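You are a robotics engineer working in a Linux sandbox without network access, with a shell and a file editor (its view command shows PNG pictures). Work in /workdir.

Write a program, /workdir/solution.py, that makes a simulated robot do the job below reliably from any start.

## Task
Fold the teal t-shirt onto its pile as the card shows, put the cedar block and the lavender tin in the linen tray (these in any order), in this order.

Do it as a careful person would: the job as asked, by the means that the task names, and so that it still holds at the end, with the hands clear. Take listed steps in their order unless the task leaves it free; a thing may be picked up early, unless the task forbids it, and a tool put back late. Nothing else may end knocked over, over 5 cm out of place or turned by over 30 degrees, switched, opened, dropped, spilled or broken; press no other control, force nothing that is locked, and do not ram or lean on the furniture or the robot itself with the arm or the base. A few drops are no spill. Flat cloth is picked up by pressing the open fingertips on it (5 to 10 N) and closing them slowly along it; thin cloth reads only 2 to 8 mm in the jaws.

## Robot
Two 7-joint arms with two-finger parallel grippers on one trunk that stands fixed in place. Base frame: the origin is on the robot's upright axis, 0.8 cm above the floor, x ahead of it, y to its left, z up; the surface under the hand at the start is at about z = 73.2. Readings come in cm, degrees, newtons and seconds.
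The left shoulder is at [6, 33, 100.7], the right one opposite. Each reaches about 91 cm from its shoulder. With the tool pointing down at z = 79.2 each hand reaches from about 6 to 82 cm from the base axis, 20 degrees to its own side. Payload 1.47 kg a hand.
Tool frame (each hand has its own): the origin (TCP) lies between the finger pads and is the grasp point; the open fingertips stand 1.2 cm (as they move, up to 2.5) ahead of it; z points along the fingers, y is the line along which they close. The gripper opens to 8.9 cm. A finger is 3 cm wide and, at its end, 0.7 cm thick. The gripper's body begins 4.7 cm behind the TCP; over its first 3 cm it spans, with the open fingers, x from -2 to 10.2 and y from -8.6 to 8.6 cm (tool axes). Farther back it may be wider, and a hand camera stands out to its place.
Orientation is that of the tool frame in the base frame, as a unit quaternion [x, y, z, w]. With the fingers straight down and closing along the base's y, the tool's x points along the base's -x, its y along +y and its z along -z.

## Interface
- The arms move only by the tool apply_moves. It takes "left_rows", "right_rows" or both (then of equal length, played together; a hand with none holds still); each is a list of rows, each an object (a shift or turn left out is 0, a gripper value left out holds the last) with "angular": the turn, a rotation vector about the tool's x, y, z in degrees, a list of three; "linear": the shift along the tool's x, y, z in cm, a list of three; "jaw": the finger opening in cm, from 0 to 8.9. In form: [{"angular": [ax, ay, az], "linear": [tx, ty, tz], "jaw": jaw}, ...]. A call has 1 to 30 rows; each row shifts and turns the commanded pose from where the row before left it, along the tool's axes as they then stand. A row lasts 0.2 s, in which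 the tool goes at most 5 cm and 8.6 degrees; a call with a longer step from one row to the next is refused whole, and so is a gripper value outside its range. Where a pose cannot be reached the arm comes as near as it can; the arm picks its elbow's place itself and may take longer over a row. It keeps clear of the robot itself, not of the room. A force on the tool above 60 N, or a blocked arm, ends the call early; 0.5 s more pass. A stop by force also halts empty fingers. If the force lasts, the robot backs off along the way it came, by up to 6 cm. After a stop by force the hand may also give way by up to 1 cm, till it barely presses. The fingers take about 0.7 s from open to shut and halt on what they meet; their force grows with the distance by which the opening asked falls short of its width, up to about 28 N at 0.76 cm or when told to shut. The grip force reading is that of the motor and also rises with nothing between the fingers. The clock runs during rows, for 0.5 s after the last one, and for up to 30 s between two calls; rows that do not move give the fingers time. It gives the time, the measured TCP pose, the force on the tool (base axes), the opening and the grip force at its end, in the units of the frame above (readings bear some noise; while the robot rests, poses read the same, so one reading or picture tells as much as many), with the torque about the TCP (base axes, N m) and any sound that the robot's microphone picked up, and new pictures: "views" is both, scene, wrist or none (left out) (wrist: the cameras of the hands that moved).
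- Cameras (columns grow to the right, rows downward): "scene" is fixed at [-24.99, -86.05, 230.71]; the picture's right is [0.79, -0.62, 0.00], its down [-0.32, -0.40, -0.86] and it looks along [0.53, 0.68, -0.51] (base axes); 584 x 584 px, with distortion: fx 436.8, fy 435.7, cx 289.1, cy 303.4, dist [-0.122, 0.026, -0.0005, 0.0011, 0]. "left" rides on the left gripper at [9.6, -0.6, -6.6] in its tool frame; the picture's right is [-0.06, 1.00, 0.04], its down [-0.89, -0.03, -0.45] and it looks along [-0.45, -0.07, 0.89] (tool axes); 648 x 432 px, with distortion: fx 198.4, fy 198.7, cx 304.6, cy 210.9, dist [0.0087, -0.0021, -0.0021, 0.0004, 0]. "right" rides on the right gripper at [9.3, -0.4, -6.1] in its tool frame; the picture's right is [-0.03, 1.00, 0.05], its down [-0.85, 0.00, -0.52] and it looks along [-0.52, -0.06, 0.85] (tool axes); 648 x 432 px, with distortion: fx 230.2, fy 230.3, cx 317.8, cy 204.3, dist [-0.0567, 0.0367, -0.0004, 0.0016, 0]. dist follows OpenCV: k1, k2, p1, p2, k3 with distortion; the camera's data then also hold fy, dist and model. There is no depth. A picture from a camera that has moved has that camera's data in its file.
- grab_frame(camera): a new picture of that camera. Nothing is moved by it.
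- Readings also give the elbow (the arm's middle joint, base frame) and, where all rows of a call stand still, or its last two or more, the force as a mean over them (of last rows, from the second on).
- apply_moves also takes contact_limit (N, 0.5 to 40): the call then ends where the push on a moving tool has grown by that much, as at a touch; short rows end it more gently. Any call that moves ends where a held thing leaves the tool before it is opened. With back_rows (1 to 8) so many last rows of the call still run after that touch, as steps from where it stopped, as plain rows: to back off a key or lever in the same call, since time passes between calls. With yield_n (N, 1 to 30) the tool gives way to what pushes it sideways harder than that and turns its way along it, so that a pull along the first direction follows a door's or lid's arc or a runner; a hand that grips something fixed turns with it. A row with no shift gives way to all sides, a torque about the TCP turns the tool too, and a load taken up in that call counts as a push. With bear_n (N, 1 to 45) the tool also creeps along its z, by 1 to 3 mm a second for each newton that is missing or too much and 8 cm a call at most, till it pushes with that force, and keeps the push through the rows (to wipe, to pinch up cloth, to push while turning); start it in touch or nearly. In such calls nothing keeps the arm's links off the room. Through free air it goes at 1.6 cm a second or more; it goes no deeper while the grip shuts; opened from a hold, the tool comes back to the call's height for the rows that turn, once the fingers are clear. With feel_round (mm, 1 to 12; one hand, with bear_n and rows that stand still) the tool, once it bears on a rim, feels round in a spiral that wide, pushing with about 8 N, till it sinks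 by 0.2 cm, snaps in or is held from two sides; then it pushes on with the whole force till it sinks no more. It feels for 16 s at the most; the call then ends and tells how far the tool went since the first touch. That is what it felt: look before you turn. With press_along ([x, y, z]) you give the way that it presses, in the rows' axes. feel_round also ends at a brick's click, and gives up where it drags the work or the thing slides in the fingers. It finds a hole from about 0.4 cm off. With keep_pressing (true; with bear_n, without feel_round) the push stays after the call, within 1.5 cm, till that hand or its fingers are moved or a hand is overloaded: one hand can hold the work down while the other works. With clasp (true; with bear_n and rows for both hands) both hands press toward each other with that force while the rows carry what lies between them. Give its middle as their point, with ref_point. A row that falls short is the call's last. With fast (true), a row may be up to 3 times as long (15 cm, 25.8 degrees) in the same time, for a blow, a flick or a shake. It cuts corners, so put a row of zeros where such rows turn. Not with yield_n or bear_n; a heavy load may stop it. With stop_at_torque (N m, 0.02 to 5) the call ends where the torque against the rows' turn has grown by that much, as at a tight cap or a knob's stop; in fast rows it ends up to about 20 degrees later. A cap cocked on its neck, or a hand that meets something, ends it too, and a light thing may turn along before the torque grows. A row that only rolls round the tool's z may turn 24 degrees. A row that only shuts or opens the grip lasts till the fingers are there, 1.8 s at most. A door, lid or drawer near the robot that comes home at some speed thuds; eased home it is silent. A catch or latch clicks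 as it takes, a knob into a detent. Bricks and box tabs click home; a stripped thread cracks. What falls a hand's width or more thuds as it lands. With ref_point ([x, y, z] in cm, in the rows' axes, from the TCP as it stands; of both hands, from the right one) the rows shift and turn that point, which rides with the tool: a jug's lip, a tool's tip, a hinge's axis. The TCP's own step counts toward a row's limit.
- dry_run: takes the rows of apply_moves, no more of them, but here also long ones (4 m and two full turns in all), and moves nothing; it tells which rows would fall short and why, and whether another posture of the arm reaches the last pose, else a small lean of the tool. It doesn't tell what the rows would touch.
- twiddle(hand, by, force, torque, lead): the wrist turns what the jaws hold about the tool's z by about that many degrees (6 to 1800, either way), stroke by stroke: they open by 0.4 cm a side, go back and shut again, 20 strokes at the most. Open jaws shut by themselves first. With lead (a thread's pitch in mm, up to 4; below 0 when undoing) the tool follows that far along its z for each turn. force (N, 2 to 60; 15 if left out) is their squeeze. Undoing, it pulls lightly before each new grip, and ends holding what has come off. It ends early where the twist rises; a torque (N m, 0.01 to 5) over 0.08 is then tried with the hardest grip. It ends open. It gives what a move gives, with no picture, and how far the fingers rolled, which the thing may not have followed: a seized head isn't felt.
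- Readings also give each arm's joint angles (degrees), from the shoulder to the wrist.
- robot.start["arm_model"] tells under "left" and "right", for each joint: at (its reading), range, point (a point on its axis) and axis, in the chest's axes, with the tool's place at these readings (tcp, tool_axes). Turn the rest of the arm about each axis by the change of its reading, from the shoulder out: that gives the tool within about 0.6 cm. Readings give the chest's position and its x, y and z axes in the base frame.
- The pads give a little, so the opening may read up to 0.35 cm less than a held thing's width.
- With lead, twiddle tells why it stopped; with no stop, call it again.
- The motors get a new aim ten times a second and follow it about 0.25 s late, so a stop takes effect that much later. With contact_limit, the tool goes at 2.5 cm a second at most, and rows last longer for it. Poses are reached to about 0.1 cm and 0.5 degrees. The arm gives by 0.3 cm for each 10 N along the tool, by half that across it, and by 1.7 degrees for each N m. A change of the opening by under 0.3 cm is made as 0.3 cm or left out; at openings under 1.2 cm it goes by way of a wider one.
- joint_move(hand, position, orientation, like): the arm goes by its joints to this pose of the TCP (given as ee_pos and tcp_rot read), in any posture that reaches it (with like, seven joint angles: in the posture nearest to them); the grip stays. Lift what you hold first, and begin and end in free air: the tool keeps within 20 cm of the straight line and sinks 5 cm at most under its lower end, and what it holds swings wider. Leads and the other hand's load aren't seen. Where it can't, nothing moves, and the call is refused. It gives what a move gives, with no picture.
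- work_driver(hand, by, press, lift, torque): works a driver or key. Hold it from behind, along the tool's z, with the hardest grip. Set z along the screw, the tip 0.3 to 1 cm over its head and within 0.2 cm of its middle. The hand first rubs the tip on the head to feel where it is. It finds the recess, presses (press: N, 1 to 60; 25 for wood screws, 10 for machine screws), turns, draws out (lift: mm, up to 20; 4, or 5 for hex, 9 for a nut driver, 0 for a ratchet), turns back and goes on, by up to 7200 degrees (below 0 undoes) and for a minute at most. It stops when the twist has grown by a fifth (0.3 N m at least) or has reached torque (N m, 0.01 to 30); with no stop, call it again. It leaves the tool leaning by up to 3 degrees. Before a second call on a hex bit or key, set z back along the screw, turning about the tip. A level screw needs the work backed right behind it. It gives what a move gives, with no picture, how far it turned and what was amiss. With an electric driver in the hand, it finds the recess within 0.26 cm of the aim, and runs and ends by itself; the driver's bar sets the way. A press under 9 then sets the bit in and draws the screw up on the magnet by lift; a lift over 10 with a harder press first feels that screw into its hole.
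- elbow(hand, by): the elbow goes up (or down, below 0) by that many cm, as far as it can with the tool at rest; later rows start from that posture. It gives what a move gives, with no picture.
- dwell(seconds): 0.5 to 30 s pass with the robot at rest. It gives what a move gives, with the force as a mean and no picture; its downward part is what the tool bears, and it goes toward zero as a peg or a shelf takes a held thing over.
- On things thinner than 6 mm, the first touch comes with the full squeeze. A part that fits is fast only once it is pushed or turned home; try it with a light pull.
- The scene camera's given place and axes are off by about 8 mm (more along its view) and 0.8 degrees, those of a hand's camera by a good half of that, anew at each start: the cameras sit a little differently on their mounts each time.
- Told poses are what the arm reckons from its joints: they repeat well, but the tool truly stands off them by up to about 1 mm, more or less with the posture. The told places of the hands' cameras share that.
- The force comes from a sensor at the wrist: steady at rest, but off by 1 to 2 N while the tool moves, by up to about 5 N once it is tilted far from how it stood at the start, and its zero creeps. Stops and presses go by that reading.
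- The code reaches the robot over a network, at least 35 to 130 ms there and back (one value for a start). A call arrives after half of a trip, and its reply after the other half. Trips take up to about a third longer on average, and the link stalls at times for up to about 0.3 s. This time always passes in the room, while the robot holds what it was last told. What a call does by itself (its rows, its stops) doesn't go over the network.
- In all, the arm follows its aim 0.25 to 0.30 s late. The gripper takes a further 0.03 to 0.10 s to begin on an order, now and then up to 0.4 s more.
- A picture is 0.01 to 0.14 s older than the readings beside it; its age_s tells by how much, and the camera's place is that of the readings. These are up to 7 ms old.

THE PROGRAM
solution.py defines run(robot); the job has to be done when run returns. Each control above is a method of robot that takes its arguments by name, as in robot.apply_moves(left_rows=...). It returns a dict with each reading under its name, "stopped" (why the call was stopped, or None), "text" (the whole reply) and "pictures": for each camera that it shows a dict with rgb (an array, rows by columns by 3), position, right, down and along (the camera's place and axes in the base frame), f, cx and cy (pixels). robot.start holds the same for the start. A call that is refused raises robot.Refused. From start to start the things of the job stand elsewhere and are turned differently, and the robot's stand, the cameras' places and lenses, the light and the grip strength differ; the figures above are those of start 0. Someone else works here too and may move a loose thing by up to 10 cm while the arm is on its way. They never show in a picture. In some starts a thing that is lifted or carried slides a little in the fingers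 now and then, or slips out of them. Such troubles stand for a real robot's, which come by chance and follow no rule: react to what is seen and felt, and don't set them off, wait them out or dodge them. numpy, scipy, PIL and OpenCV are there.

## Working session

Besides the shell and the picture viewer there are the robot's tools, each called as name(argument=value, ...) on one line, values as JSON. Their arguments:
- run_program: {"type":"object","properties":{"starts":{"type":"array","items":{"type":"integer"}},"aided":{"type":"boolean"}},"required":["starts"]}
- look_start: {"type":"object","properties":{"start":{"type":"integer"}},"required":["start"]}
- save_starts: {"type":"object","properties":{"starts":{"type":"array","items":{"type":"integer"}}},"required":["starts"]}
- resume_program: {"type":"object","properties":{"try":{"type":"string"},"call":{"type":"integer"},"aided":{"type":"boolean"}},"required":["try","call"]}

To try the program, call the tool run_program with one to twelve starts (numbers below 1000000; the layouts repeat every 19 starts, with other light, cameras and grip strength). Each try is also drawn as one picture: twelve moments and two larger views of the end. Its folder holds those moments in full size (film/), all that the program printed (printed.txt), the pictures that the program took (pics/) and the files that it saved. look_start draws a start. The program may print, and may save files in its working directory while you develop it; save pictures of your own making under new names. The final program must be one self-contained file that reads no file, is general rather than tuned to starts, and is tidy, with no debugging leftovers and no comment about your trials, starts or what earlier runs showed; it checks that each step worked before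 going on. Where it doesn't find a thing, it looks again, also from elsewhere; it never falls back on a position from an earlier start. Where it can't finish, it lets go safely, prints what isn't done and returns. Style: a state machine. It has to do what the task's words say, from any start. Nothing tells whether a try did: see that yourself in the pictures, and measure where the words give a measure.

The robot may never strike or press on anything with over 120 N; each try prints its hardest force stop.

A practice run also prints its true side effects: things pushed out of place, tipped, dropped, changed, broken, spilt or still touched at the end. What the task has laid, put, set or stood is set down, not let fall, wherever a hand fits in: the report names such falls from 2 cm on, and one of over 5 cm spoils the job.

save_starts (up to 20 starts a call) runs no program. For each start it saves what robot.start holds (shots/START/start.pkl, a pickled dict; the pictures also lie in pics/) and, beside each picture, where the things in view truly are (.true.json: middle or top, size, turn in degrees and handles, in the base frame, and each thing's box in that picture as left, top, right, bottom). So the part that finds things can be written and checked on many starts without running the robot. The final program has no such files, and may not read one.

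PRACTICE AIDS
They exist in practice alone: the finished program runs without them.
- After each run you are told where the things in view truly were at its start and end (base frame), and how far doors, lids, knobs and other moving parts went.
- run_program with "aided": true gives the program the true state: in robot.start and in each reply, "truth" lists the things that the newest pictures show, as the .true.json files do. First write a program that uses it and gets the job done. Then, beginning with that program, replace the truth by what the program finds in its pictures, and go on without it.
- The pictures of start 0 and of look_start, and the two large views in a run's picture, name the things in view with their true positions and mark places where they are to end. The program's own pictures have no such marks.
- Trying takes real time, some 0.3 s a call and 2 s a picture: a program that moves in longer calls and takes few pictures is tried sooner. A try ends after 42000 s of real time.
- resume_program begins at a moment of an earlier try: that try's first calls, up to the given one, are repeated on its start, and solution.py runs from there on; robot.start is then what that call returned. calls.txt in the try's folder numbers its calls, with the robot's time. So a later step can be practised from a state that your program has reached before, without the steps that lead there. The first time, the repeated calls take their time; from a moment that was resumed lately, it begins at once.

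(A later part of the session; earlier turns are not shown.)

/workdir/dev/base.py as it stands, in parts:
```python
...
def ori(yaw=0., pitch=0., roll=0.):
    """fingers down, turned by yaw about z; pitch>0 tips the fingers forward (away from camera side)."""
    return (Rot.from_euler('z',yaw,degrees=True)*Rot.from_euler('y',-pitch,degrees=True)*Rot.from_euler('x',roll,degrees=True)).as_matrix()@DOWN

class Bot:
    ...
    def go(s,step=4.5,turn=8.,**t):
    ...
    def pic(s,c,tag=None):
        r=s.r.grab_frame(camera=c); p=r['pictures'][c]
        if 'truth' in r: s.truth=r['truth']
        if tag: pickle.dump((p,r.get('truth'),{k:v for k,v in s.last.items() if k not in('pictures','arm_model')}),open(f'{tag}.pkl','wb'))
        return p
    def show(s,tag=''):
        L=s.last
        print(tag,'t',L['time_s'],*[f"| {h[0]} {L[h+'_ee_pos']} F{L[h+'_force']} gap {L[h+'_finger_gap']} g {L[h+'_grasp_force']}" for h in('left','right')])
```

View /workdir/view/a.png

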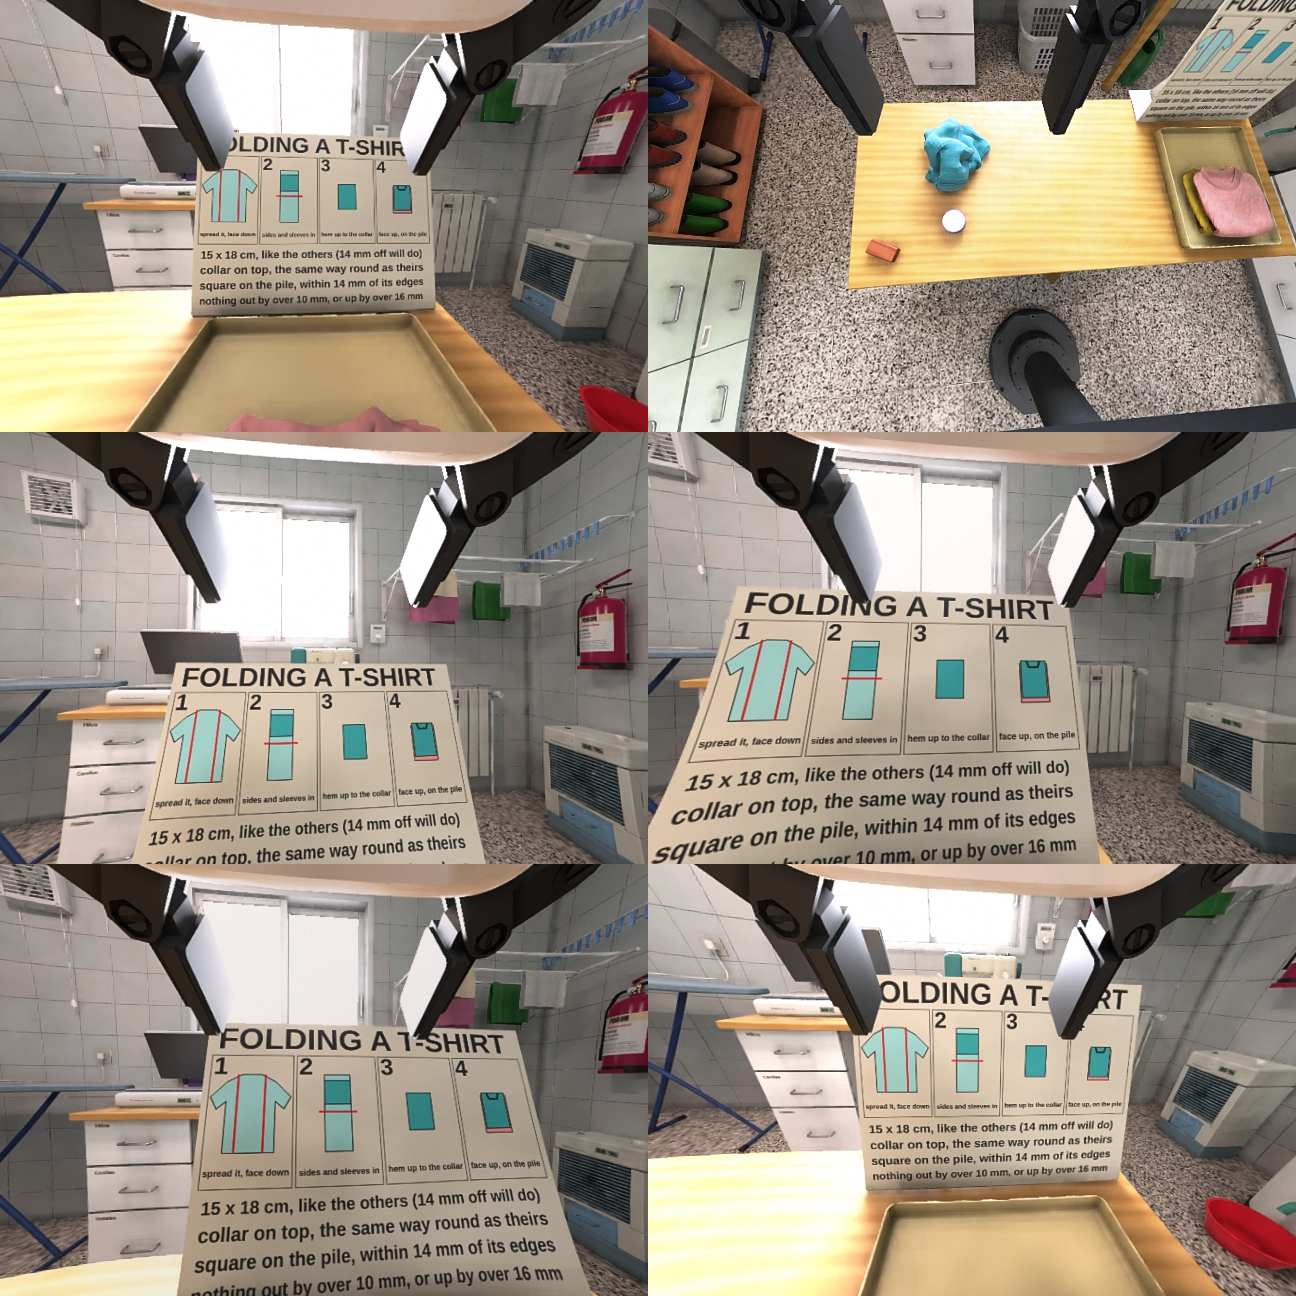

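```bash
cd /workdir/dev && cat > cam.py <<'EOF'
def project(p, X):
    X=np.asarray(X,float); d=X-np.asarray(p['position'])
    z=d@np.asarray(p['along']); zz=np.maximum(z,1e-3)
    x=d@np.asarray(p['right'])/zz; y=d@np.asarray(p['down'])/zz
    k1,k2,p1,p2,k3=p.get('dist',np.zeros(5))
    r2=x*x+y*y; g=1+r2*(k1+r2*(k2+r2*k3))
    u=(x*g+2*p1*x*y+p2*(r2+2*x*x))*p['f']+p['cx']; v=(y*g+p1*(r2+2*y*y)+2*p2*x*y)*p.get('fy',p['f'])+p['cy']
    bad=(z<0.5)|(1+r2*(3*k1+r2*(5*k2+7*r2*k3))<0.1)|(r2>9)
    return np.stack([np.where(bad,-1e4,u),np.where(bad,-1e4,v)],-1)
def rays(p,uv):
    K=np.array([[p['f'],0,p['cx']],[0,p.get('fy',p['f']),p['cy']],[0,0,1.]])
    n=cv2.undistortPointsIter(np.asarray(uv,float).reshape(-1,1,2),K,np.asarray(p.get('dist',np.zeros(5)),float),None,None,(3,40,1e-6)).reshape(-1,2)
    d=n[:,:1]*np.asarray(p['right'])+n[:,1:]*np.asarray(p['down'])+np.asarray(p['along'])
    return d/np.linalg.norm(d,axis=1,keepdims=True)
def onplane(p,uv,z):
    d=rays(p,uv); o=np.asarray(p['position']); return o+d*((z-o[2])/d[:,2:])
def topview(p,z,x=(35,105),y=(-70,70),s=8):
    xs=x[1]-np.arange(int((x[1]-x[0])*s))/s; ys=y[1]-np.arange(int((y[1]-y[0])*s))/s
    X,Y=np.meshgrid(xs,ys,indexing='ij')
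    uv=project(p,np.stack([X,Y,np.full_like(X,z)],-1)).astype(np.float32)
    return cv2.remap(p['rgb'],uv[...,0],uv[...,1],cv2.INTER_CUBIC)
EOF
cat > kin.py <<'EOF'
class Arm:
    def __init__(s,m,chest,axes):
        A=np.array(axes,float).T; c=np.array(chest,float)
        s.at=np.radians(m['at']); s.lim=np.radians(m['range'])
        s.pt=np.array(m['point'])@A.T+c; s.ax=np.array(m['axis'])@A.T; s.ax/=np.linalg.norm(s.ax,axis=1,keepdims=True)
        s.tcp=A@np.array(m['tcp'])+c; s.R=A@np.array(m['tool_axes']).T
    def fk(s,q):
        R=np.eye(3); t=np.zeros(3); P=[];Z=[]
        for i in range(7):
            P.append(R@s.pt[i]+t); Z.append(R@s.ax[i])
            Ri=cv2.Rodrigues(s.ax[i]*(q[i]-s.at[i]))[0]
            t=R@(s.pt[i]-Ri@s.pt[i])+t; R=R@Ri
        return R@s.tcp+t,R@s.R,np.array(P),np.array(Z)
    def ik(s,p,R,q0,rest=None,it=60):
        q=np.array(q0,float)
        for _ in range(it):
            x,M,P,Z=s.fk(q)
            e=np.r_[(p-x)/30,cv2.Rodrigues(R@M.T)[0].ravel()]
            J=np.vstack([np.cross(Z,x-P).T/30,Z.T])
            Ji=J.T@np.linalg.inv(J@J.T+2e-3*np.eye(6))
            d=Ji@e
            if rest is not None: d+=(np.eye(7)-Ji@J)@(0.2*np.array([0,0,1,0,.3,0,0])*(rest-q))
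            d*=min(1,0.4/max(np.abs(d).max(),1e-9))
            q=np.clip(q+d,s.lim[:,0]+.05,s.lim[:,1]-.05)
            if np.abs(d).max()<1e-3: break
        return q,np.linalg.norm(e[:3])*30,np.degrees(np.linalg.norm(e[3:]))
EOF
cat > off.py <<'EOF'
import sys,json,glob
for f in ('base','cam','kin'): exec(open(f'/workdir/dev/{f}.py').read())
def start(i): return pickle.load(open(f'/workdir/shots/{i}/start.pkl','rb'))
def truth(i):
    out={}
    for c in ('scene','left','right'):
        for o in json.load(open(f'/workdir/shots/{i}/pics/000_{c}.true.json'))['things']:
            k=o['name']+('_top' if 'top' in o else '')
            if k in out and 'folded' in k and o['centre'][2]<out[k]['centre'][2]: continue
            out[k]=o
    return out
def loadpic(f):
    p=json.load(open(f[:-4]+'.json')); p['rgb']=cv2.imread(f)[...,::-1].copy()
    for k in('position','right','down','along','dist'):
        if k in p: p[k]=np.array(p[k],float)
    return p
def save(n,im): cv2.imwrite(f'/workdir/view/{n}.png',np.ascontiguousarray(im[...,::-1]) if im.ndim==3 else im)
def grid(ims,c):
    h=max(i.shape[0] for i in ims);w=max(i.shape[1] for i in ims)
    ims=[np.pad(i,((0,h-i.shape[0]),(0,w-i.shape[1]),(0,0))) for i in ims]
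    ims+= [np.zeros_like(ims[0])]*(-len(ims)%c)
    return np.vstack([np.hstack(ims[i:i+c]) for i in range(0,len(ims),c)])
def label(im,t):
    im=np.ascontiguousarray(im); cv2.putText(im,str(t),(4,16),0,.55,(0,0,0),3); cv2.putText(im,str(t),(4,16),0,.55,(255,255,0),1); return im
EOF
python3 -c "
from off import *
ims=[]
for i in range(19):
    s=start(i); z=truth(i)['cedar block']['foot_top_z'][0]
    print(i,[ (c,p.get('model'),np.round(p.get('dist',0),3).tolist()) for c,p in s['pictures'].items()])
    im=topview(s['pictures']['right'],z,(35,105),(-80,70),3)
    for x in range(40,105,10): cv2.line(im,(0,(105-x)*3),(450,(105-x)*3),(0,0,255) if x==50 else (90,90,90),1)
    cv2.line(im,(210,0),(210,210),(0,0,255),1)
    ims.append(label(im,i))
save('a',grid(ims,3))
s=start(0)
for h in('left','right'):
    a=Arm(s['arm_model'][h],s['chest position'],s['chest axes'])
    sg=1 if h=='left' else -1
    for pitch in(0,15,30,45,60,80):
        q=np.radians([20,0,0,90,0,80,20]);out=[]
        for x in range(50,100):
            yaw=np.degrees(np.arctan2(-sg*33+sg*10,x-6))
            R=Rot.from_euler('z',yaw,degrees=True).as_matrix()@ori(180,-pitch)
            q,e,r=a.ik(np.array([x,sg*10,75.5]),R,q,np.zeros(7))
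            if e>.3 or r>1: break
            if x==55: q55=np.degrees(q).round()
        print(h,pitch,x-1,q55,np.degrees(q).round())
"
```

```text
0 [('scene', 'radial', [-0.122, 0.026, -0.0, 0.001, 0.0]), ('right', 'radial', [-0.057, 0.037, -0.0, 0.002, 0.0]), ('left', 'radial', [0.009, -0.002, -0.002, 0.0, 0.0])]
1 [('scene', 'radial', [-0.078, 0.019, 0.0, -0.0, 0.0]), ('right', 'radial', [0.006, 0.006, -0.001, -0.001, 0.0]), ('left', 'radial', [0.015, -0.009, 0.001, 0.0, 0.0])]
2 [('scene', 'radial', [-0.084, 0.024, -0.001, -0.001, 0.0]), ('right', 'radial', [-0.031, -0.006, -0.001, -0.001, 0.0]), ('left', 'radial', [-0.031, 0.016, 0.001, -0.0, 0.0])]
3 [('scene', 'radial', [-0.122, 0.033, 0.0, 0.0, 0.0]), ('right', 'radial', [-0.055, 0.026, -0.001, 0.0, 0.0]), ('left', 'radial', [-0.006, 0.015, 0.0, -0.0, 0.0])]
4 [('scene', 'radial', [-0.103, 0.026, 0.001, -0.001, 0.0]), ('right', 'radial', [-0.006, 0.012, -0.001, -0.001, 0.0]), ('left', 'radial', [-0.022, 0.015, 0.001, 0.0, 0.0])]
5 [('scene', 'radial', [-0.097, 0.023, -0.0, 0.0, 0.0]), ('right', 'radial', [0.001, -0.011, -0.002, 0.0, 0.0]), ('left', 'radial', [-0.028, 0.013, 0.0, -0.002, 0.0])]
6 [('scene', 'radial', [-0.11, 0.041, -0.001, 0.002, 0.0]), ('right', 'radial', [0.019, 0.015, -0.001, 0.0, 0.0]), ('left', 'radial', [-0.03, -0.005, -0.001, -0.0, 0.0])]
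7 [('scene', 'radial', [-0.123, 0.03, -0.0, 0.0, 0.0]), ('right', 'radial', [-0.019, 0.002, 0.002, -0.001, 0.0]), ('left', 'radial', [0.016, -0.016, -0.001, 0.001, 0.0])]
8 [('scene', 'radial', [-0.109, 0.037, -0.001, 0.0, 0.0]), ('right', 'radial', [-0.013, 0.002, -0.0, 0.0, 0.0]), ('left', 'radial', [-0.053, 0.027, -0.001, 0.001, 0.0])]
9 [('scene', 'radial', [-0.134, 0.049, -0.001, 0.001, 0.0]), ('right', 'radial', [-0.027, -0.0, -0.0, -0.001, 0.0]), ('left', 'radial', [-0.023, -0.006, -0.002, -0.0, 0.0])]
10 [('scene', 'radial', [-0.122, 0.051, 0.0, 0.001, 0.0]), ('right', 'radial', [-0.022, -0.009, -0.0, 0.0, 0.0]), ('left', 'radial', [-0.022, -0.001, 0.0, 0.0, 0.0])]
11 [('scene', 'radial', [-0.109, 0.024, 0.001, 0.001, 0.0]), ('right', 'radial', [0.018, 0.013, -0.0, 0.002, 0.0]), ('left', 'radial', [0.009, -0.005, -0.003, -0.001, 0.0])]
12 [('scene', 'radial', [-0.115, 0.041, -0.001, 0.001, 0.0]), ('right', 'radial', [0.004, -0.008, -0.002, -0.0, 0.0]), ('left', 'radial', [-0.001, 0.008, 0.001, -0.002, 0.0])]
13 [('scene', 'radial', [-0.123, 0.039, -0.002, -0.001, 0.0]), ('right', 'radial', [-0.037, -0.012, -0.0, -0.0, 0.0]), ('left', 'radial', [-0.033, 0.013, -0.001, 0.001, 0.0])]
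14 [('scene', 'radial', [-0.109, 0.01, 0.001, 0.001, 0.0]), ('right', 'radial', [0.017, -0.011, -0.001, -0.0, 0.0]), ('left', 'radial', [-0.001, -0.003, -0.0, 0.001, 0.0])]
15 [('scene', 'radial', [-0.092, 0.022, -0.001, -0.0, 0.0]), ('right', 'radial', [-0.043, 0.012, 0.003, 0.001, 0.0]), ('left', 'radial', [-0.002, -0.002, -0.002, -0.0, 0.0])]
16 [('scene', 'radial', [-0.148, 0.01, 0.001, 0.002, 0.0]), ('right', 'radial', [-0.043, -0.002, -0.0, -0.0, 0.0]), ('left', 'radial', [-0.02, 0.018, -0.003, -0.0, 0.0])]
17 [('scene', 'radial', [-0.094, 0.015, 0.0, -0.002, 0.0]), ('right', 'radial', [-0.017, -0.003, -0.0, -0.001, 0.0]), ('left', 'radial', [0.005, 0.004, -0.0, 0.001, 0.0])]
18 [('scene', 'radial', [-0.098, 0.014, -0.001, 0.0, 0.0]), ('right', 'radial', [-0.034, 0.011, 0.001, -0.001, 0.0]), ('left', 'radial', [-0.058, 0.017, -0.001, -0.0, 0.0])]
left 0 75 [ 25.  31.  -0. 112.   0.  37.  -0.] [18. 75.  0. 33. -0. 72.  0.]
left 15 81 [ 25.  27.   0. 126.  -0.  12.   0.] [17. 79.  0. 30. -0. 56.  0.]
left 30 86 [ 25.  28.  -0. 136.  -1. -14.   1.] [16. 82.  0. 31. -0. 37.  0.]
left 45 89 [ 25.  36.  -0. 140.  -0. -42.   0.] [15. 88.  0. 30. -0. 17.  0.]
left 60 90 [ 25.  48.  -0. 139.  -0. -67.   0.] [15. 91. -0. 35. -0. -5.  0.]
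left 80 49 [ 25.  48.  -0. 139.  -0. -67.   0.] [ 25.  68.   2. 134.  -1. -92.  -3.]
right 0 75 [ 25.  31.  -0. 112.   0.  37.  -0.] [18. 75. -0. 33.  0. 72. -0.]
right 15 81 [ 25.  27.   0. 126.  -0.  12.   0.] [17. 79. -0. 30.  0. 55. -0.]
right 30 86 [ 25.  28.  -0. 136.  -1. -14.   1.] [16. 82. -0. 31.  0. 37. -0.]
right 45 89 [ 25.  36.  -0. 140.  -0. -42.   0.] [15. 88. -0. 30.  0. 17. -0.]
right 60 90 [ 25.  48.  -0. 138.  -0. -67.   0.] [15. 94.  0. 29.  0. -2. -0.]
right 80 49 [ 25.  48.  -0. 138.  -0. -67.   0.] [ 25.  68.   2. 134.  -1. -92.  -3.]
```

View /workdir/view/a.png

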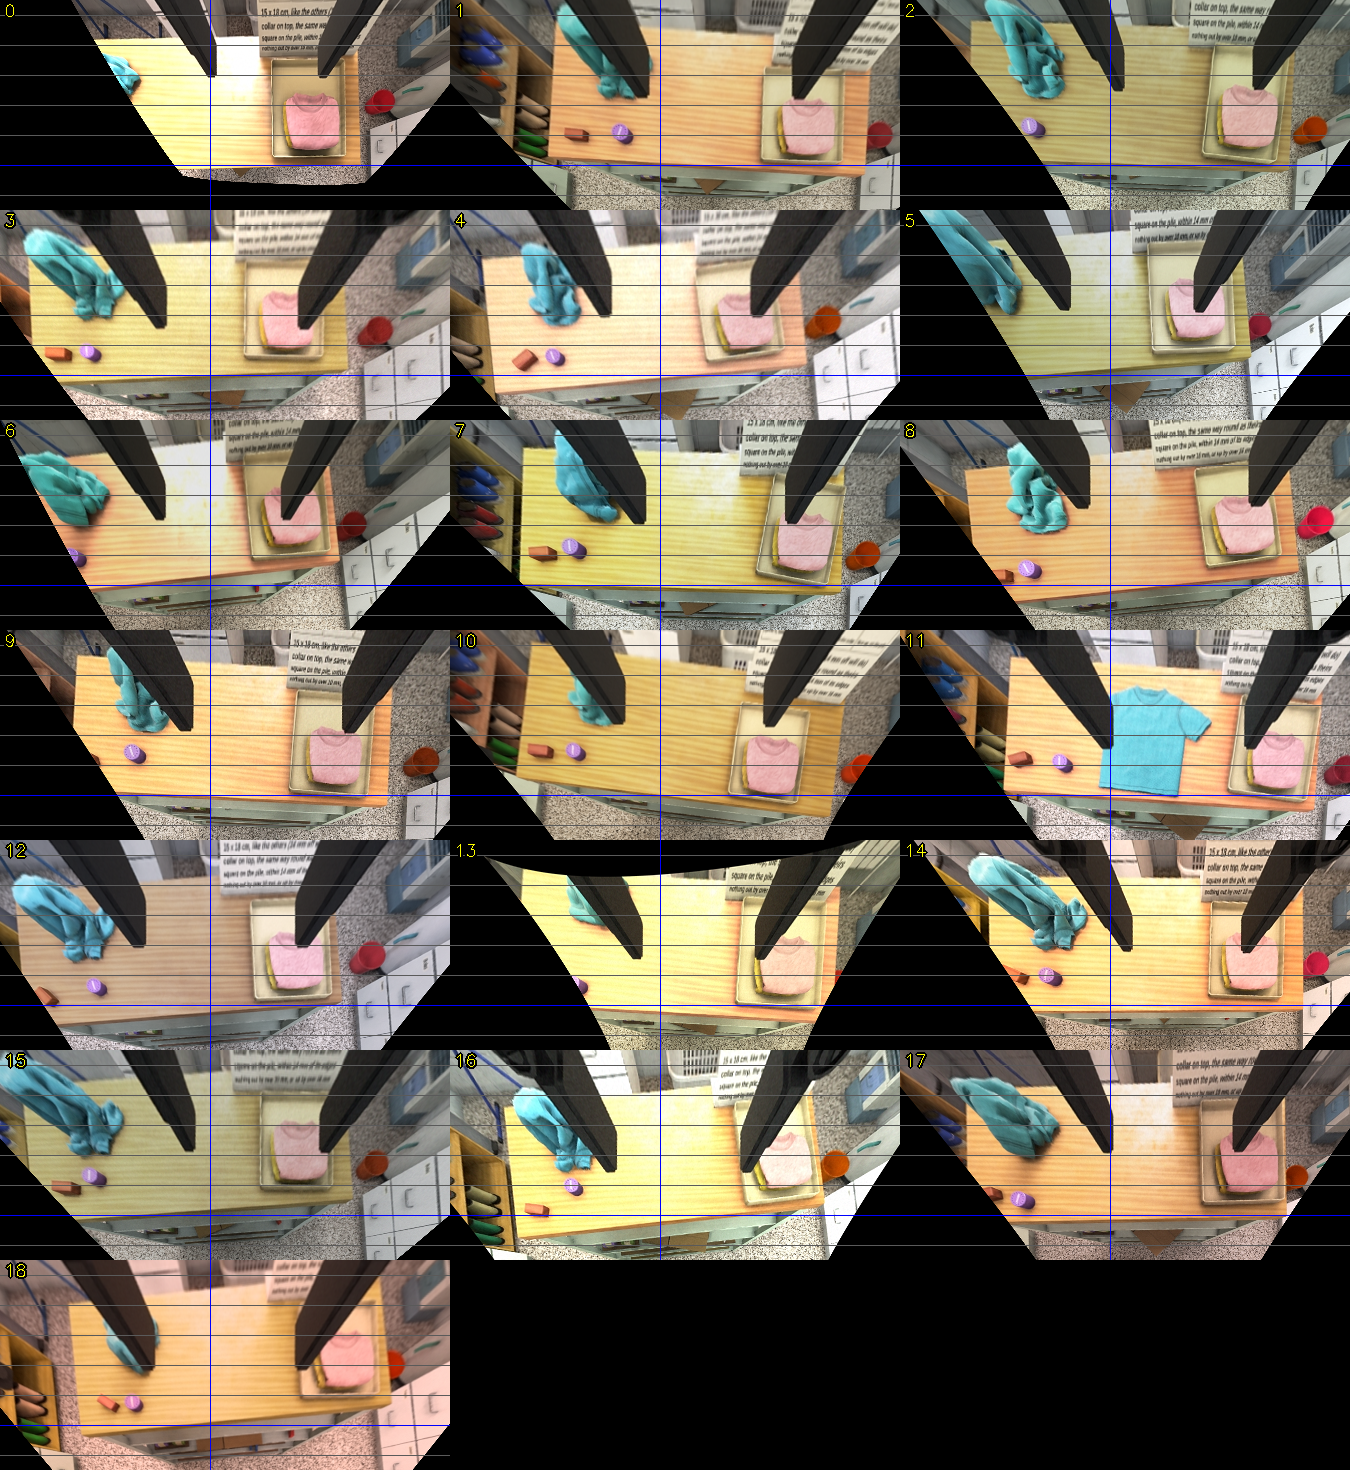

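save_starts(starts=[19,20,21,22,23,24,25,26,27,28,29,30,31,32,33,34,35,36,37,49])

```text
shots/19: start.pkl, pics/000_scene.true.json, pics/000_right.true.json, pics/000_left.true.json
shots/20: start.pkl, pics/000_scene.true.json, pics/000_right.true.json, pics/000_left.true.json
shots/21: start.pkl, pics/000_scene.true.json, pics/000_right.true.json, pics/000_left.true.json
shots/22: start.pkl, pics/000_scene.true.json, pics/000_right.true.json, pics/000_left.true.json
shots/23: start.pkl, pics/000_scene.true.json, pics/000_right.true.json, pics/000_left.true.json
shots/24: start.pkl, pics/000_scene.true.json, pics/000_right.true.json, pics/000_left.true.json
shots/25: start.pkl, pics/000_scene.true.json, pics/000_right.true.json, pics/000_left.true.json
shots/26: start.pkl, pics/000_scene.true.json, pics/000_right.true.json, pics/000_left.true.json
shots/27: start.pkl, pics/000_scene.true.json, pics/000_right.true.json, pics/000_left.true.json
shots/28: start.pkl, pics/000_scene.true.json, pics/000_right.true.json, pics/000_left.true.json
shots/29: start.pkl, pics/000_scene.true.json, pics/000_right.true.json, pics/000_left.true.json
shots/30: start.pkl, pics/000_scene.true.json, pics/000_right.true.json, pics/000_left.true.json
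shots/31: start.pkl, pics/000_scene.true.json, pics/000_right.true.json, pics/000_left.true.json
shots/32: start.pkl, pics/000_scene.true.json, pics/000_right.true.json, pics/000_left.true.json
shots/33: start.pkl, pics/000_scene.true.json, pics/000_right.true.json, pics/000_left.true.json
shots/34: start.pkl, pics/000_scene.true.json, pics/000_right.true.json, pics/000_left.true.json
shots/35: start.pkl, pics/000_scene.true.json, pics/000_right.true.json, pics/000_left.true.json
shots/36: start.pkl, pics/000_scene.true.json, pics/000_right.true.json, pics/000_left.true.json
shots/37: start.pkl, pics/000_scene.true.json, pics/000_right.true.json, pics/000_left.true.json
shots/49: start.pkl, pics/000_scene.true.json, pics/000_right.true.json, pics/000_left.true.json
```

```bash
cd /workdir/dev && python3 -c "
from off import *
for i in list(range(0,38))+[49]:
    t=truth(i); o=t['teal baby t-shirt']; z=t['cedar block']['foot_top_z'][0]
    s=start(i)
    print(i,i%19,o['centre'],round(o['top_z']-z,1),o['lies_open'],'z',z,'tray',t['linen tray_top']['top'][:2],t['linen tray_top']['size'],'tin',t['lavender tin']['centre'][:2], [int(p['f']) for p in s['pictures'].values()])
"
cat > e2.py <<'EOF'
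def fwd(yaw,tilt,roll=0):
    return Rot.from_euler('z',yaw,degrees=True).as_matrix()@ori(180,-tilt)@Rot.from_euler('z',roll,degrees=True).as_matrix()
def jm(b,h,p,R,like=(20,20,0,100,0,50,0)):
    b.last=b.r.joint_move(hand=h,position=list(map(float,p)),orientation=Rot.from_matrix(R).as_quat().tolist(),like=list(like))
    print('jm',h,b.last[h+'_joint angles'],b.last['time_s'])
def run(robot):
    b=Bot(robot); t=time.time()
    jm(b,'left',[55,30,102],fwd(0,0))
    jm(b,'right',[55,-20,102],fwd(0,0))
    b.go(left=([70,33,95],fwd(0,25)),right=([56,-31.7,92],fwd(0,25)))
    b.pic('left','heap');b.pic('right','pile');b.show()
    b.go(left=([73,33,88],fwd(0,15)),right=([45,-25,105],fwd(50,80)))
    b.go(left=([76,33,78.5],fwd(0,15)));b.show(time.time()-t)
    b.go(left=(None,None,0));b.show(time.time()-t)
    b.go(left=([68,30,105],fwd(0,20)));b.show(time.time()-t)
    b.go(left=([62,8,120],fwd(0,30)));b.show(time.time()-t)
    b.last=robot.dwell(seconds=2);b.show(time.time()-t)
    b.pic('right');b.pic('left');b.pic('scene');print(b.truth[0])
    for a in(45,90):
        b.go(left=([62,8,120],fwd(-a,30)));b.show(time.time()-t)
        b.pic('right');print(b.truth[0])
    print(b.last['text'])
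EOF
cat base.py e2.py > ../solution.py
cat > sheet.py <<'EOF'
from off import *
d=sorted(glob.glob(f'/workdir/runs/{sys.argv[1]}*'))[-1]
f=[x for x in sorted(glob.glob(d+'/pics/*.png'),key=lambda x:int(os.path.basename(x).split('_')[0])) if '/000_' not in x]
if len(sys.argv)>2 and sys.argv[2]: f=eval('f['+sys.argv[2]+']') if ':' in sys.argv[2] else [x for x in f if int(os.path.basename(x).split('_')[0]) in eval('['+sys.argv[2]+']')]
c=int(sys.argv[3]) if len(sys.argv)>3 else 2
sc=float(sys.argv[4]) if len(sys.argv)>4 else 1
ims=[]
for x in f:
    im=cv2.imread(x)[...,::-1]
    if 'scene' in x:
        p=loadpic(x); u,v=project(p,[65,0,90]); w=p['f']*60/np.linalg.norm(p['position']-[65,0,90]); k=324/w
        im=cv2.warpAffine(im,np.array([[k,0,324-k*u],[0,k,216-k*v]]),(648,432),flags=cv2.INTER_CUBIC)
    ims.append(label(cv2.resize(im,None,fx=sc,fy=sc,interpolation=cv2.INTER_AREA if sc<1 else cv2.INTER_CUBIC),os.path.basename(x)[:-4]))
save('a',grid(ims,c))
EOF
```

```text
0 0 [76.3, 33.1, 76.2] 9.7 0.23 z 73.1 tray [68.2, -31.5] [22.8, 30.3] tin [60.8, 32.9] [436, 230, 198]
1 1 [79.9, 12.0, 78.3] 11.2 0.24 z 75.0 tray [65.2, -46.6] [25.3, 29.1] tin [59.2, 11.0] [326, 174, 228]
2 2 [80.7, 21.4, 76.8] 9.7 0.22 z 73.7 tray [67.3, -42.4] [22.1, 32.8] tin [60.9, 23.9] [458, 259, 209]
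3 3 [76.5, 38.1, 76.9] 11.3 0.24 z 73.5 tray [70.5, -23.5] [24.6, 29.7] tin [56.4, 39.0] [318, 206, 190]
4 4 [75.8, 33.4, 76.6] 9.7 0.22 z 73.6 tray [69.9, -25.7] [24.5, 29.0] tin [55.1, 34.1] [561, 189, 186]
5 5 [77.7, 35.9, 77.5] 11.3 0.24 z 74.1 tray [73.3, -26.0] [25.1, 32.4] tin [56.2, 34.6] [415, 249, 201]
6 6 [76.7, 42.0, 76.1] 9.7 0.23 z 73.1 tray [74.7, -24.3] [24.1, 31.9] tin [58.2, 43.9] [417, 209, 256]
7 7 [77.9, 19.0, 77.6] 10.2 0.24 z 74.8 tray [66.6, -45.3] [22.1, 30.6] tin [61.1, 26.0] [528, 223, 253]
8 8 [79.0, 21.6, 75.9] 7.4 0.28 z 73.5 tray [72.0, -40.7] [22.5, 29.4] tin [55.1, 25.0] [658, 220, 217]
9 9 [80.6, 20.5, 77.5] 9.7 0.22 z 74.5 tray [66.4, -39.3] [24.5, 31.2] tin [63.1, 23.9] [514, 246, 247]
10 10 [82.3, 19.7, 76.1] 9.7 0.22 z 73.0 tray [63.3, -35.1] [21.7, 28.8] tin [63.2, 26.9] [318, 260, 227]
11 11 [69.1, -11.4, 74.5] 0.9 1.0 z 74.2 tray [64.4, -53.7] [25.0, 30.0] tin [59.9, 15.2] [336, 215, 206]
12 12 [73.3, 41.5, 76.6] 11.2 0.24 z 73.3 tray [67.4, -25.2] [23.6, 30.2] tin [55.5, 36.9] [327, 235, 204]
13 13 [83.6, 19.7, 77.1] 7.5 0.23 z 74.4 tray [65.9, -38.3] [25.2, 32.2] tin [55.9, 26.3] [256, 298, 230]
14 14 [76.3, 17.4, 77.9] 11.2 0.24 z 74.5 tray [67.2, -44.8] [23.3, 29.3] tin [58.5, 18.4] [361, 217, 229]
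15 15 [77.0, 37.9, 77.6] 11.2 0.24 z 74.3 tray [72.4, -27.1] [21.9, 28.3] tin [60.8, 36.4] [410, 188, 199]
16 16 [74.2, 29.0, 76.5] 11.2 0.24 z 73.2 tray [71.8, -38.3] [23.1, 32.4] tin [59.7, 28.5] [539, 247, 191]
17 17 [76.2, 25.9, 78.0] 9.7 0.23 z 75.0 tray [68.6, -41.3] [24.2, 30.4] tin [54.3, 27.7] [335, 234, 179]
18 18 [76.1, 25.4, 76.5] 6.7 0.27 z 74.3 tray [73.9, -41.5] [24.0, 29.5] tin [56.8, 25.3] [346, 202, 202]
19 0 [76.3, 33.1, 76.2] 9.7 0.23 z 73.1 tray [68.2, -31.5] [22.8, 30.3] tin [60.8, 32.9] [324, 233, 256]
20 1 [79.9, 12.0, 78.3] 11.2 0.24 z 75.0 tray [65.2, -46.6] [25.3, 29.1] tin [59.2, 11.0] [534, 211, 246]
21 2 [80.7, 21.4, 76.8] 9.7 0.22 z 73.7 tray [67.3, -42.4] [22.1, 32.8] tin [60.9, 23.9] [307, 199, 236]
22 3 [76.5, 38.1, 76.9] 11.3 0.24 z 73.5 tray [70.5, -23.5] [24.6, 29.7] tin [56.4, 39.0] [310, 198, 202]
23 4 [75.8, 33.4, 76.6] 9.7 0.22 z 73.6 tray [69.9, -25.7] [24.5, 29.0] tin [55.1, 34.1] [515, 212, 290]
24 5 [77.7, 35.9, 77.5] 11.3 0.24 z 74.1 tray [73.3, -26.0] [25.1, 32.4] tin [56.2, 34.6] [352, 183, 207]
25 6 [76.7, 42.0, 76.1] 9.7 0.23 z 73.1 tray [74.7, -24.3] [24.1, 31.9] tin [58.2, 43.9] [342, 205, 234]
26 7 [77.9, 19.0, 77.6] 10.2 0.24 z 74.8 tray [66.6, -45.3] [22.1, 30.6] tin [61.1, 26.0] [527, 182, 215]
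27 8 [79.0, 21.6, 75.9] 7.4 0.28 z 73.5 tray [72.0, -40.7] [22.5, 29.4] tin [55.1, 25.0] [446, 211, 218]
28 9 [80.6, 20.5, 77.5] 9.7 0.22 z 74.5 tray [66.4, -39.3] [24.5, 31.2] tin [63.1, 23.9] [346, 223, 202]
29 10 [82.3, 19.7, 76.1] 9.7 0.22 z 73.0 tray [63.3, -35.1] [21.7, 28.8] tin [63.2, 26.9] [561, 222, 222]
30 11 [69.1, -11.4, 74.5] 0.9 1.0 z 74.2 tray [64.4, -53.7] [25.0, 30.0] tin [59.9, 15.2] [515, 228, 194]
31 12 [73.3, 41.5, 76.6] 11.2 0.24 z 73.3 tray [67.4, -25.2] [23.6, 30.2] tin [55.5, 36.9] [363, 204, 189]
32 13 [83.6, 19.7, 77.1] 7.5 0.23 z 74.4 tray [65.9, -38.3] [25.2, 32.2] tin [55.9, 26.3] [349, 244, 200]
33 14 [76.3, 17.4, 77.9] 11.2 0.24 z 74.5 tray [67.2, -44.8] [23.3, 29.3] tin [58.5, 18.4] [421, 214, 214]
34 15 [77.0, 37.9, 77.6] 11.2 0.24 z 74.3 tray [72.4, -27.1] [21.9, 28.3] tin [60.8, 36.4] [357, 191, 190]
35 16 [74.2, 29.0, 76.5] 11.2 0.24 z 73.2 tray [71.8, -38.3] [23.1, 32.4] tin [59.7, 28.5] [635, 197, 240]
36 17 [76.2, 25.9, 78.0] 9.7 0.23 z 75.0 tray [68.6, -41.3] [24.2, 30.4] tin [54.3, 27.7] [320, 252, 254]
37 18 [76.1, 25.4, 76.5] 6.7 0.27 z 74.3 tray [73.9, -41.5] [24.0, 29.5] tin [56.8, 25.3] [648, 225, 224]
49 11 [69.1, -11.4, 74.5] 0.9 1.0 z 74.2 tray [64.4, -53.7] [25.0, 30.0] tin [59.9, 15.2] [661, 226, 212]
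```

run_program(starts=[0], aided=true)

```text
start 0: the program ran to its end; ended at 28 s after 18 calls; force stops 0; side effects: baby tee is still touched; picture: runs/005_start0/film.png
truly, at the start (base frame, cm): teal baby t-shirt middle [76.3, 33.1, 76.2], its own corners (two of the hem, then the upper outer ends) [[79.0, 34.5, 73.3], [81.6, 28.3, 73.3], [79.8, 25.3, 73.2], [70.8, 38.8, 73.4]], the middle of its top edge [77.6, 30.4, 76.9], 23% lying open; cedar block middle [55.1, 48.0, 74.2], turned -113.0 degrees; linen tray top [68.2, -31.5, 73.6], turned -89.0 degrees; lavender tin middle [60.8, 32.9, 74.3], turned -24.0 degrees; folded baby t-shirt middle [63.5, -32.1, 76.6], turned -88.0 degrees; folded baby t-shirt middle [64.0, -31.5, 74.6], turned -91.0 degrees; linen tray middle [68.2, -31.5, 74.3], turned -89.0 degrees; folding card middle [92.1, -31.7, 84.8], turned -88.0 degrees
truly, at the end (base frame, cm): teal baby t-shirt middle [62.1, 7.0, 114.3], its own corners (two of the hem, then the upper outer ends) [[67.2, 4.0, 104.1], [59.6, -0.1, 105.7], [57.7, 2.5, 108.8], [62.4, 15.3, 106.3]], the middle of its top edge [61.6, 5.7, 118.4], 14% lying open; cedar block middle [55.1, 48.0, 74.2], turned -113.0 degrees; linen tray top [68.2, -31.5, 73.6], turned -89.0 degrees; lavender tin middle [60.8, 32.9, 74.3], turned -24.0 degrees; folded baby t-shirt middle [63.5, -32.1, 76.6], turned -88.0 degrees; folded baby t-shirt middle [64.0, -31.5, 74.6], turned -91.0 degrees; linen tray middle [68.2, -31.5, 74.3], turned -89.0 degrees
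, 105.09] F[0.0, 0.5, 0.3] gap 8.88 g 0.1
64.56466937065125 t 18.7 | l [68.16, 30.13, 105.04] F[0.0, -0.1, -0.1] gap 1.16 g 26.6 | r [45.05, -25.09, 105.09] F[0.0, 0.2, 0.5] gap 8.88 g 0.1
87.4411895275116 t 20.8 | l [61.94, 8.02, 119.78] F[0.2, 0.2, -0.6] gap 1.16 g 27.1 | r [45.06, -25.05, 105.09] F[-0.3, 0.5, 0.1] gap 8.88 g 0.1
115.34549832344055 t 23.4 | l [61.89, 7.93, 119.86] F[-0.2, -0.1, -0.6] gap 1.16 g 27.1 | r [45.05, -25.08, 105.1] F[-0.1, 0.3, 0.1] gap 8.88 g 0.1
{'name': 'teal baby t-shirt', 'centre': [63.0, 7.9, 114.6], 'corners': [[55.5, 10.9, 106.3], [56.8, 4.9, 113.2], [71.3, 6.1, 106.6], [70.1, 13.3, 109.6]], 'top_z': 122.1, 'own_corners': [[66.5, 13.3, 104.9], [70.5, 6.1, 106.3], [67.5, 3.6, 108.9], [54.8, 8.2, 106.3]], 'lies_open': 0.14, 'neck': [64.3, 7.4, 118.3]}
144.9975872039795 t 25.9 | l [62.01, 8.01, 120.03] F[-0.4, 0.0, -0.6] gap 1.12 g 25.7 | r [45.05, -25.06, 105.09] F[-0.1, 0.4, 0.2] gap 8.88 g 0.0
{'name': 'teal baby t-shirt', 'centre': [62.8, 7.2, 114.6], 'corners': [[56.2, 9.5, 113.2], [66.9, 0.1, 106.4], [71.4, 5.7, 109.2], [59.5, 14.7, 106.3]], 'top_z': 122.3, 'own_corners': [[69.0, 8.6, 104.8], [66.4, 0.7, 106.1], [62.9, 1.1, 108.9], [57.1, 13.3, 106.4]], 'lies_open': 0.14, 'neck': [63.4, 6.0, 118.5]}
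174.29671096801758 t 28.1 | l [62.12, 8.0, 119.97] F[-0.1, -0.3, -0.4] gap 1.08 g 25.5 | r [45.05, -25.05, 105.09] F[-0.3, 0.3, 0.2] gap 8.88 g 0.0
{'name': 'teal baby t-shirt', 'centre': [62.1, 6.9, 114.4], 'corners': [[59.3, 13.3, 113.1], [60.2, -0.8, 105.9], [67.0, 0.2, 108.5], [65.3, 14.4, 106.1]], 'top_z': 122.2, 'own_corners': [[67.2, 4.1, 104.2], [60.1, 0.0, 105.6], [57.9, 2.4, 108.8], [62.6, 15.1, 106.2]], 'lies_open': 0.14, 'neck': [61.6, 5.7, 118.4]}
time_s: 28.1
left_ee_pos: [62.12, 8.0, 119.97]
left_tcp_rot: [0.683, -0.683, 0.182, 0.185]
left_force: [-0.1, -0.3, -0.4]
left_wrist_torque: [-0.01, 0.02, 0.14]
left_finger_gap: 1.08
left_grasp_force: 25.5
left_joint angles: [8.5, 30.2, 7.4, 44.3, 25.5, 97.0, -70.2]
left_elbow: [24.91, 29.5, 123.38]
right_ee_pos: [45.05, -25.05, 105.09]
right_tcp_rot: [0.695, 0.325, 0.58, -0.274]
right_force: [-0.3, 0.3, 0.2]
right_wrist_torque: [-0.04, 0.03, -0.06]
right_finger_gap: 8.88
right_grasp_force: 0.0
right_joint angles: [56.1, -74.2, -62.8, 167.5, 24.9, 5.6, -85.9]
right_elbow: [-5.49, -58.51, 111.01]
left joints allow a turn about the tool's z of: [110.0, -250.0]
chest position: [0.01, 0.01, 100.69]
chest axes: [[1.0, 0.0, -0.0001], [0.0, 1.0, 0.0], [0.0001, 0.0, 1.0]]
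```

```bash
cd /workdir/dev && cat $(ls -d ../runs/* | tail -1)/printed.txt | cut -c1-330; python3 sheet.py ""
```

```text
jm left [12.9, 2.6, -9.7, 105.2, 0.5, 72.3, 3.2] 3.6
jm right [10.3, 5.3, 4.7, 102.0, -0.5, 72.5, 15.3] 7.6
 t 9.3 | l [69.97, 33.04, 95.03] F[-0.2, -0.5, 0.0] gap 8.88 g 0.1 | r [56.01, -31.63, 92.01] F[-0.4, 0.2, 0.0] gap 8.88 g 0.1
14.031676292419434 t 13.8 | l [75.94, 33.08, 78.47] F[-0.1, 0.0, -0.2] gap 8.88 g 0.4 | r [45.06, -25.08, 105.08] F[-0.1, 0.3, 0.4] gap 8.88 g 0.1
38.00708866119385 t 16.4 | l [75.92, 32.98, 78.51] F[-0.2, -0.2, 0.6] gap 1.16 g 26.3 | r [45.06, -25.09, 105.09] F[0.0, 0.5, 0.3] gap 8.88 g 0.1
64.56466937065125 t 18.7 | l [68.16, 30.13, 105.04] F[0.0, -0.1, -0.1] gap 1.16 g 26.6 | r [45.05, -25.09, 105.09] F[0.0, 0.2, 0.5] gap 8.88 g 0.1
87.4411895275116 t 20.8 | l [61.94, 8.02, 119.78] F[0.2, 0.2, -0.6] gap 1.16 g 27.1 | r [45.06, -25.05, 105.09] F[-0.3, 0.5, 0.1] gap 8.88 g 0.1
115.34549832344055 t 23.4 | l [61.89, 7.93, 119.86] F[-0.2, -0.1, -0.6] gap 1.16 g 27.1 | r [45.05, -25.08, 105.1] F[-0.1, 0.3, 0.1] gap 8.88 g 0.1
{'name': 'teal baby t-shirt', 'centre': [63.0, 7.9, 114.6], 'corners': [[55.5, 10.9, 106.3], [56.8, 4.9, 113.2], [71.3, 6.1, 106.6], [70.1, 13.3, 109.6]], 'top_z': 122.1, 'own_corners': [[66.5, 13.3, 104.9], [70.5, 6.1, 106.3], [67.5, 3.6, 108.9], [54.8, 8.2, 106.3]], 'lies_open': 0.14, 'neck': [64.3, 7.4, 118.3]}
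144.9975872039795 t 25.9 | l [62.01, 8.01, 120.03] F[-0.4, 0.0, -0.6] gap 1.12 g 25.7 | r [45.05, -25.06, 105.09] F[-0.1, 0.4, 0.2] gap 8.88 g 0.0
{'name': 'teal baby t-shirt', 'centre': [62.8, 7.2, 114.6], 'corners': [[56.2, 9.5, 113.2], [66.9, 0.1, 106.4], [71.4, 5.7, 109.2], [59.5, 14.7, 106.3]], 'top_z': 122.3, 'own_corners': [[69.0, 8.6, 104.8], [66.4, 0.7, 106.1], [62.9, 1.1, 108.9], [57.1, 13.3, 106.4]], 'lies_open': 0.14, 'neck': [63.4, 6.0, 118.5]}
174.29671096801758 t 28.1 | l [62.12, 8.0, 119.97] F[-0.1, -0.3, -0.4] gap 1.08 g 25.5 | r [45.05, -25.05, 105.09] F[-0.3, 0.3, 0.2] gap 8.88 g 0.0
{'name': 'teal baby t-shirt', 'centre': [62.1, 6.9, 114.4], 'corners': [[59.3, 13.3, 113.1], [60.2, -0.8, 105.9], [67.0, 0.2, 108.5], [65.3, 14.4, 106.1]], 'top_z': 122.2, 'own_corners': [[67.2, 4.1, 104.2], [60.1, 0.0, 105.6], [57.9, 2.4, 108.8], [62.6, 15.1, 106.2]], 'lies_open': 0.14, 'neck': [61.6, 5.7, 118.4]}
time_s: 28.1
left_ee_pos: [62.12, 8.0, 119.97]
left_tcp_rot: [0.683, -0.683, 0.182, 0.185]
left_force: [-0.1, -0.3, -0.4]
left_wrist_torque: [-0.01, 0.02, 0.14]
left_finger_gap: 1.08
left_grasp_force: 25.5
left_joint angles: [8.5, 30.2, 7.4, 44.3, 25.5, 97.0, -70.2]
left_elbow: [24.91, 29.5, 123.38]
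right_ee_pos: [45.05, -25.05, 105.09]
right_tcp_rot: [0.695, 0.325, 0.58, -0.274]
right_force: [-0.3, 0.3, 0.2]
right_wrist_torque: [-0.04, 0.03, -0.06]
right_finger_gap: 8.88
right_grasp_force: 0.0
right_joint angles: [56.1, -74.2, -62.8, 167.5, 24.9, 5.6, -85.9]
right_elbow: [-5.49, -58.51, 111.01]
left joints allow a turn about the tool's z of: [110.0, -250.0]
chest position: [0.01, 0.01, 100.69]
chest axes: [[1.0, 0.0, -0.0001], [0.0, 1.0, 0.0], [0.0001, 0.0, 1.0]]
```

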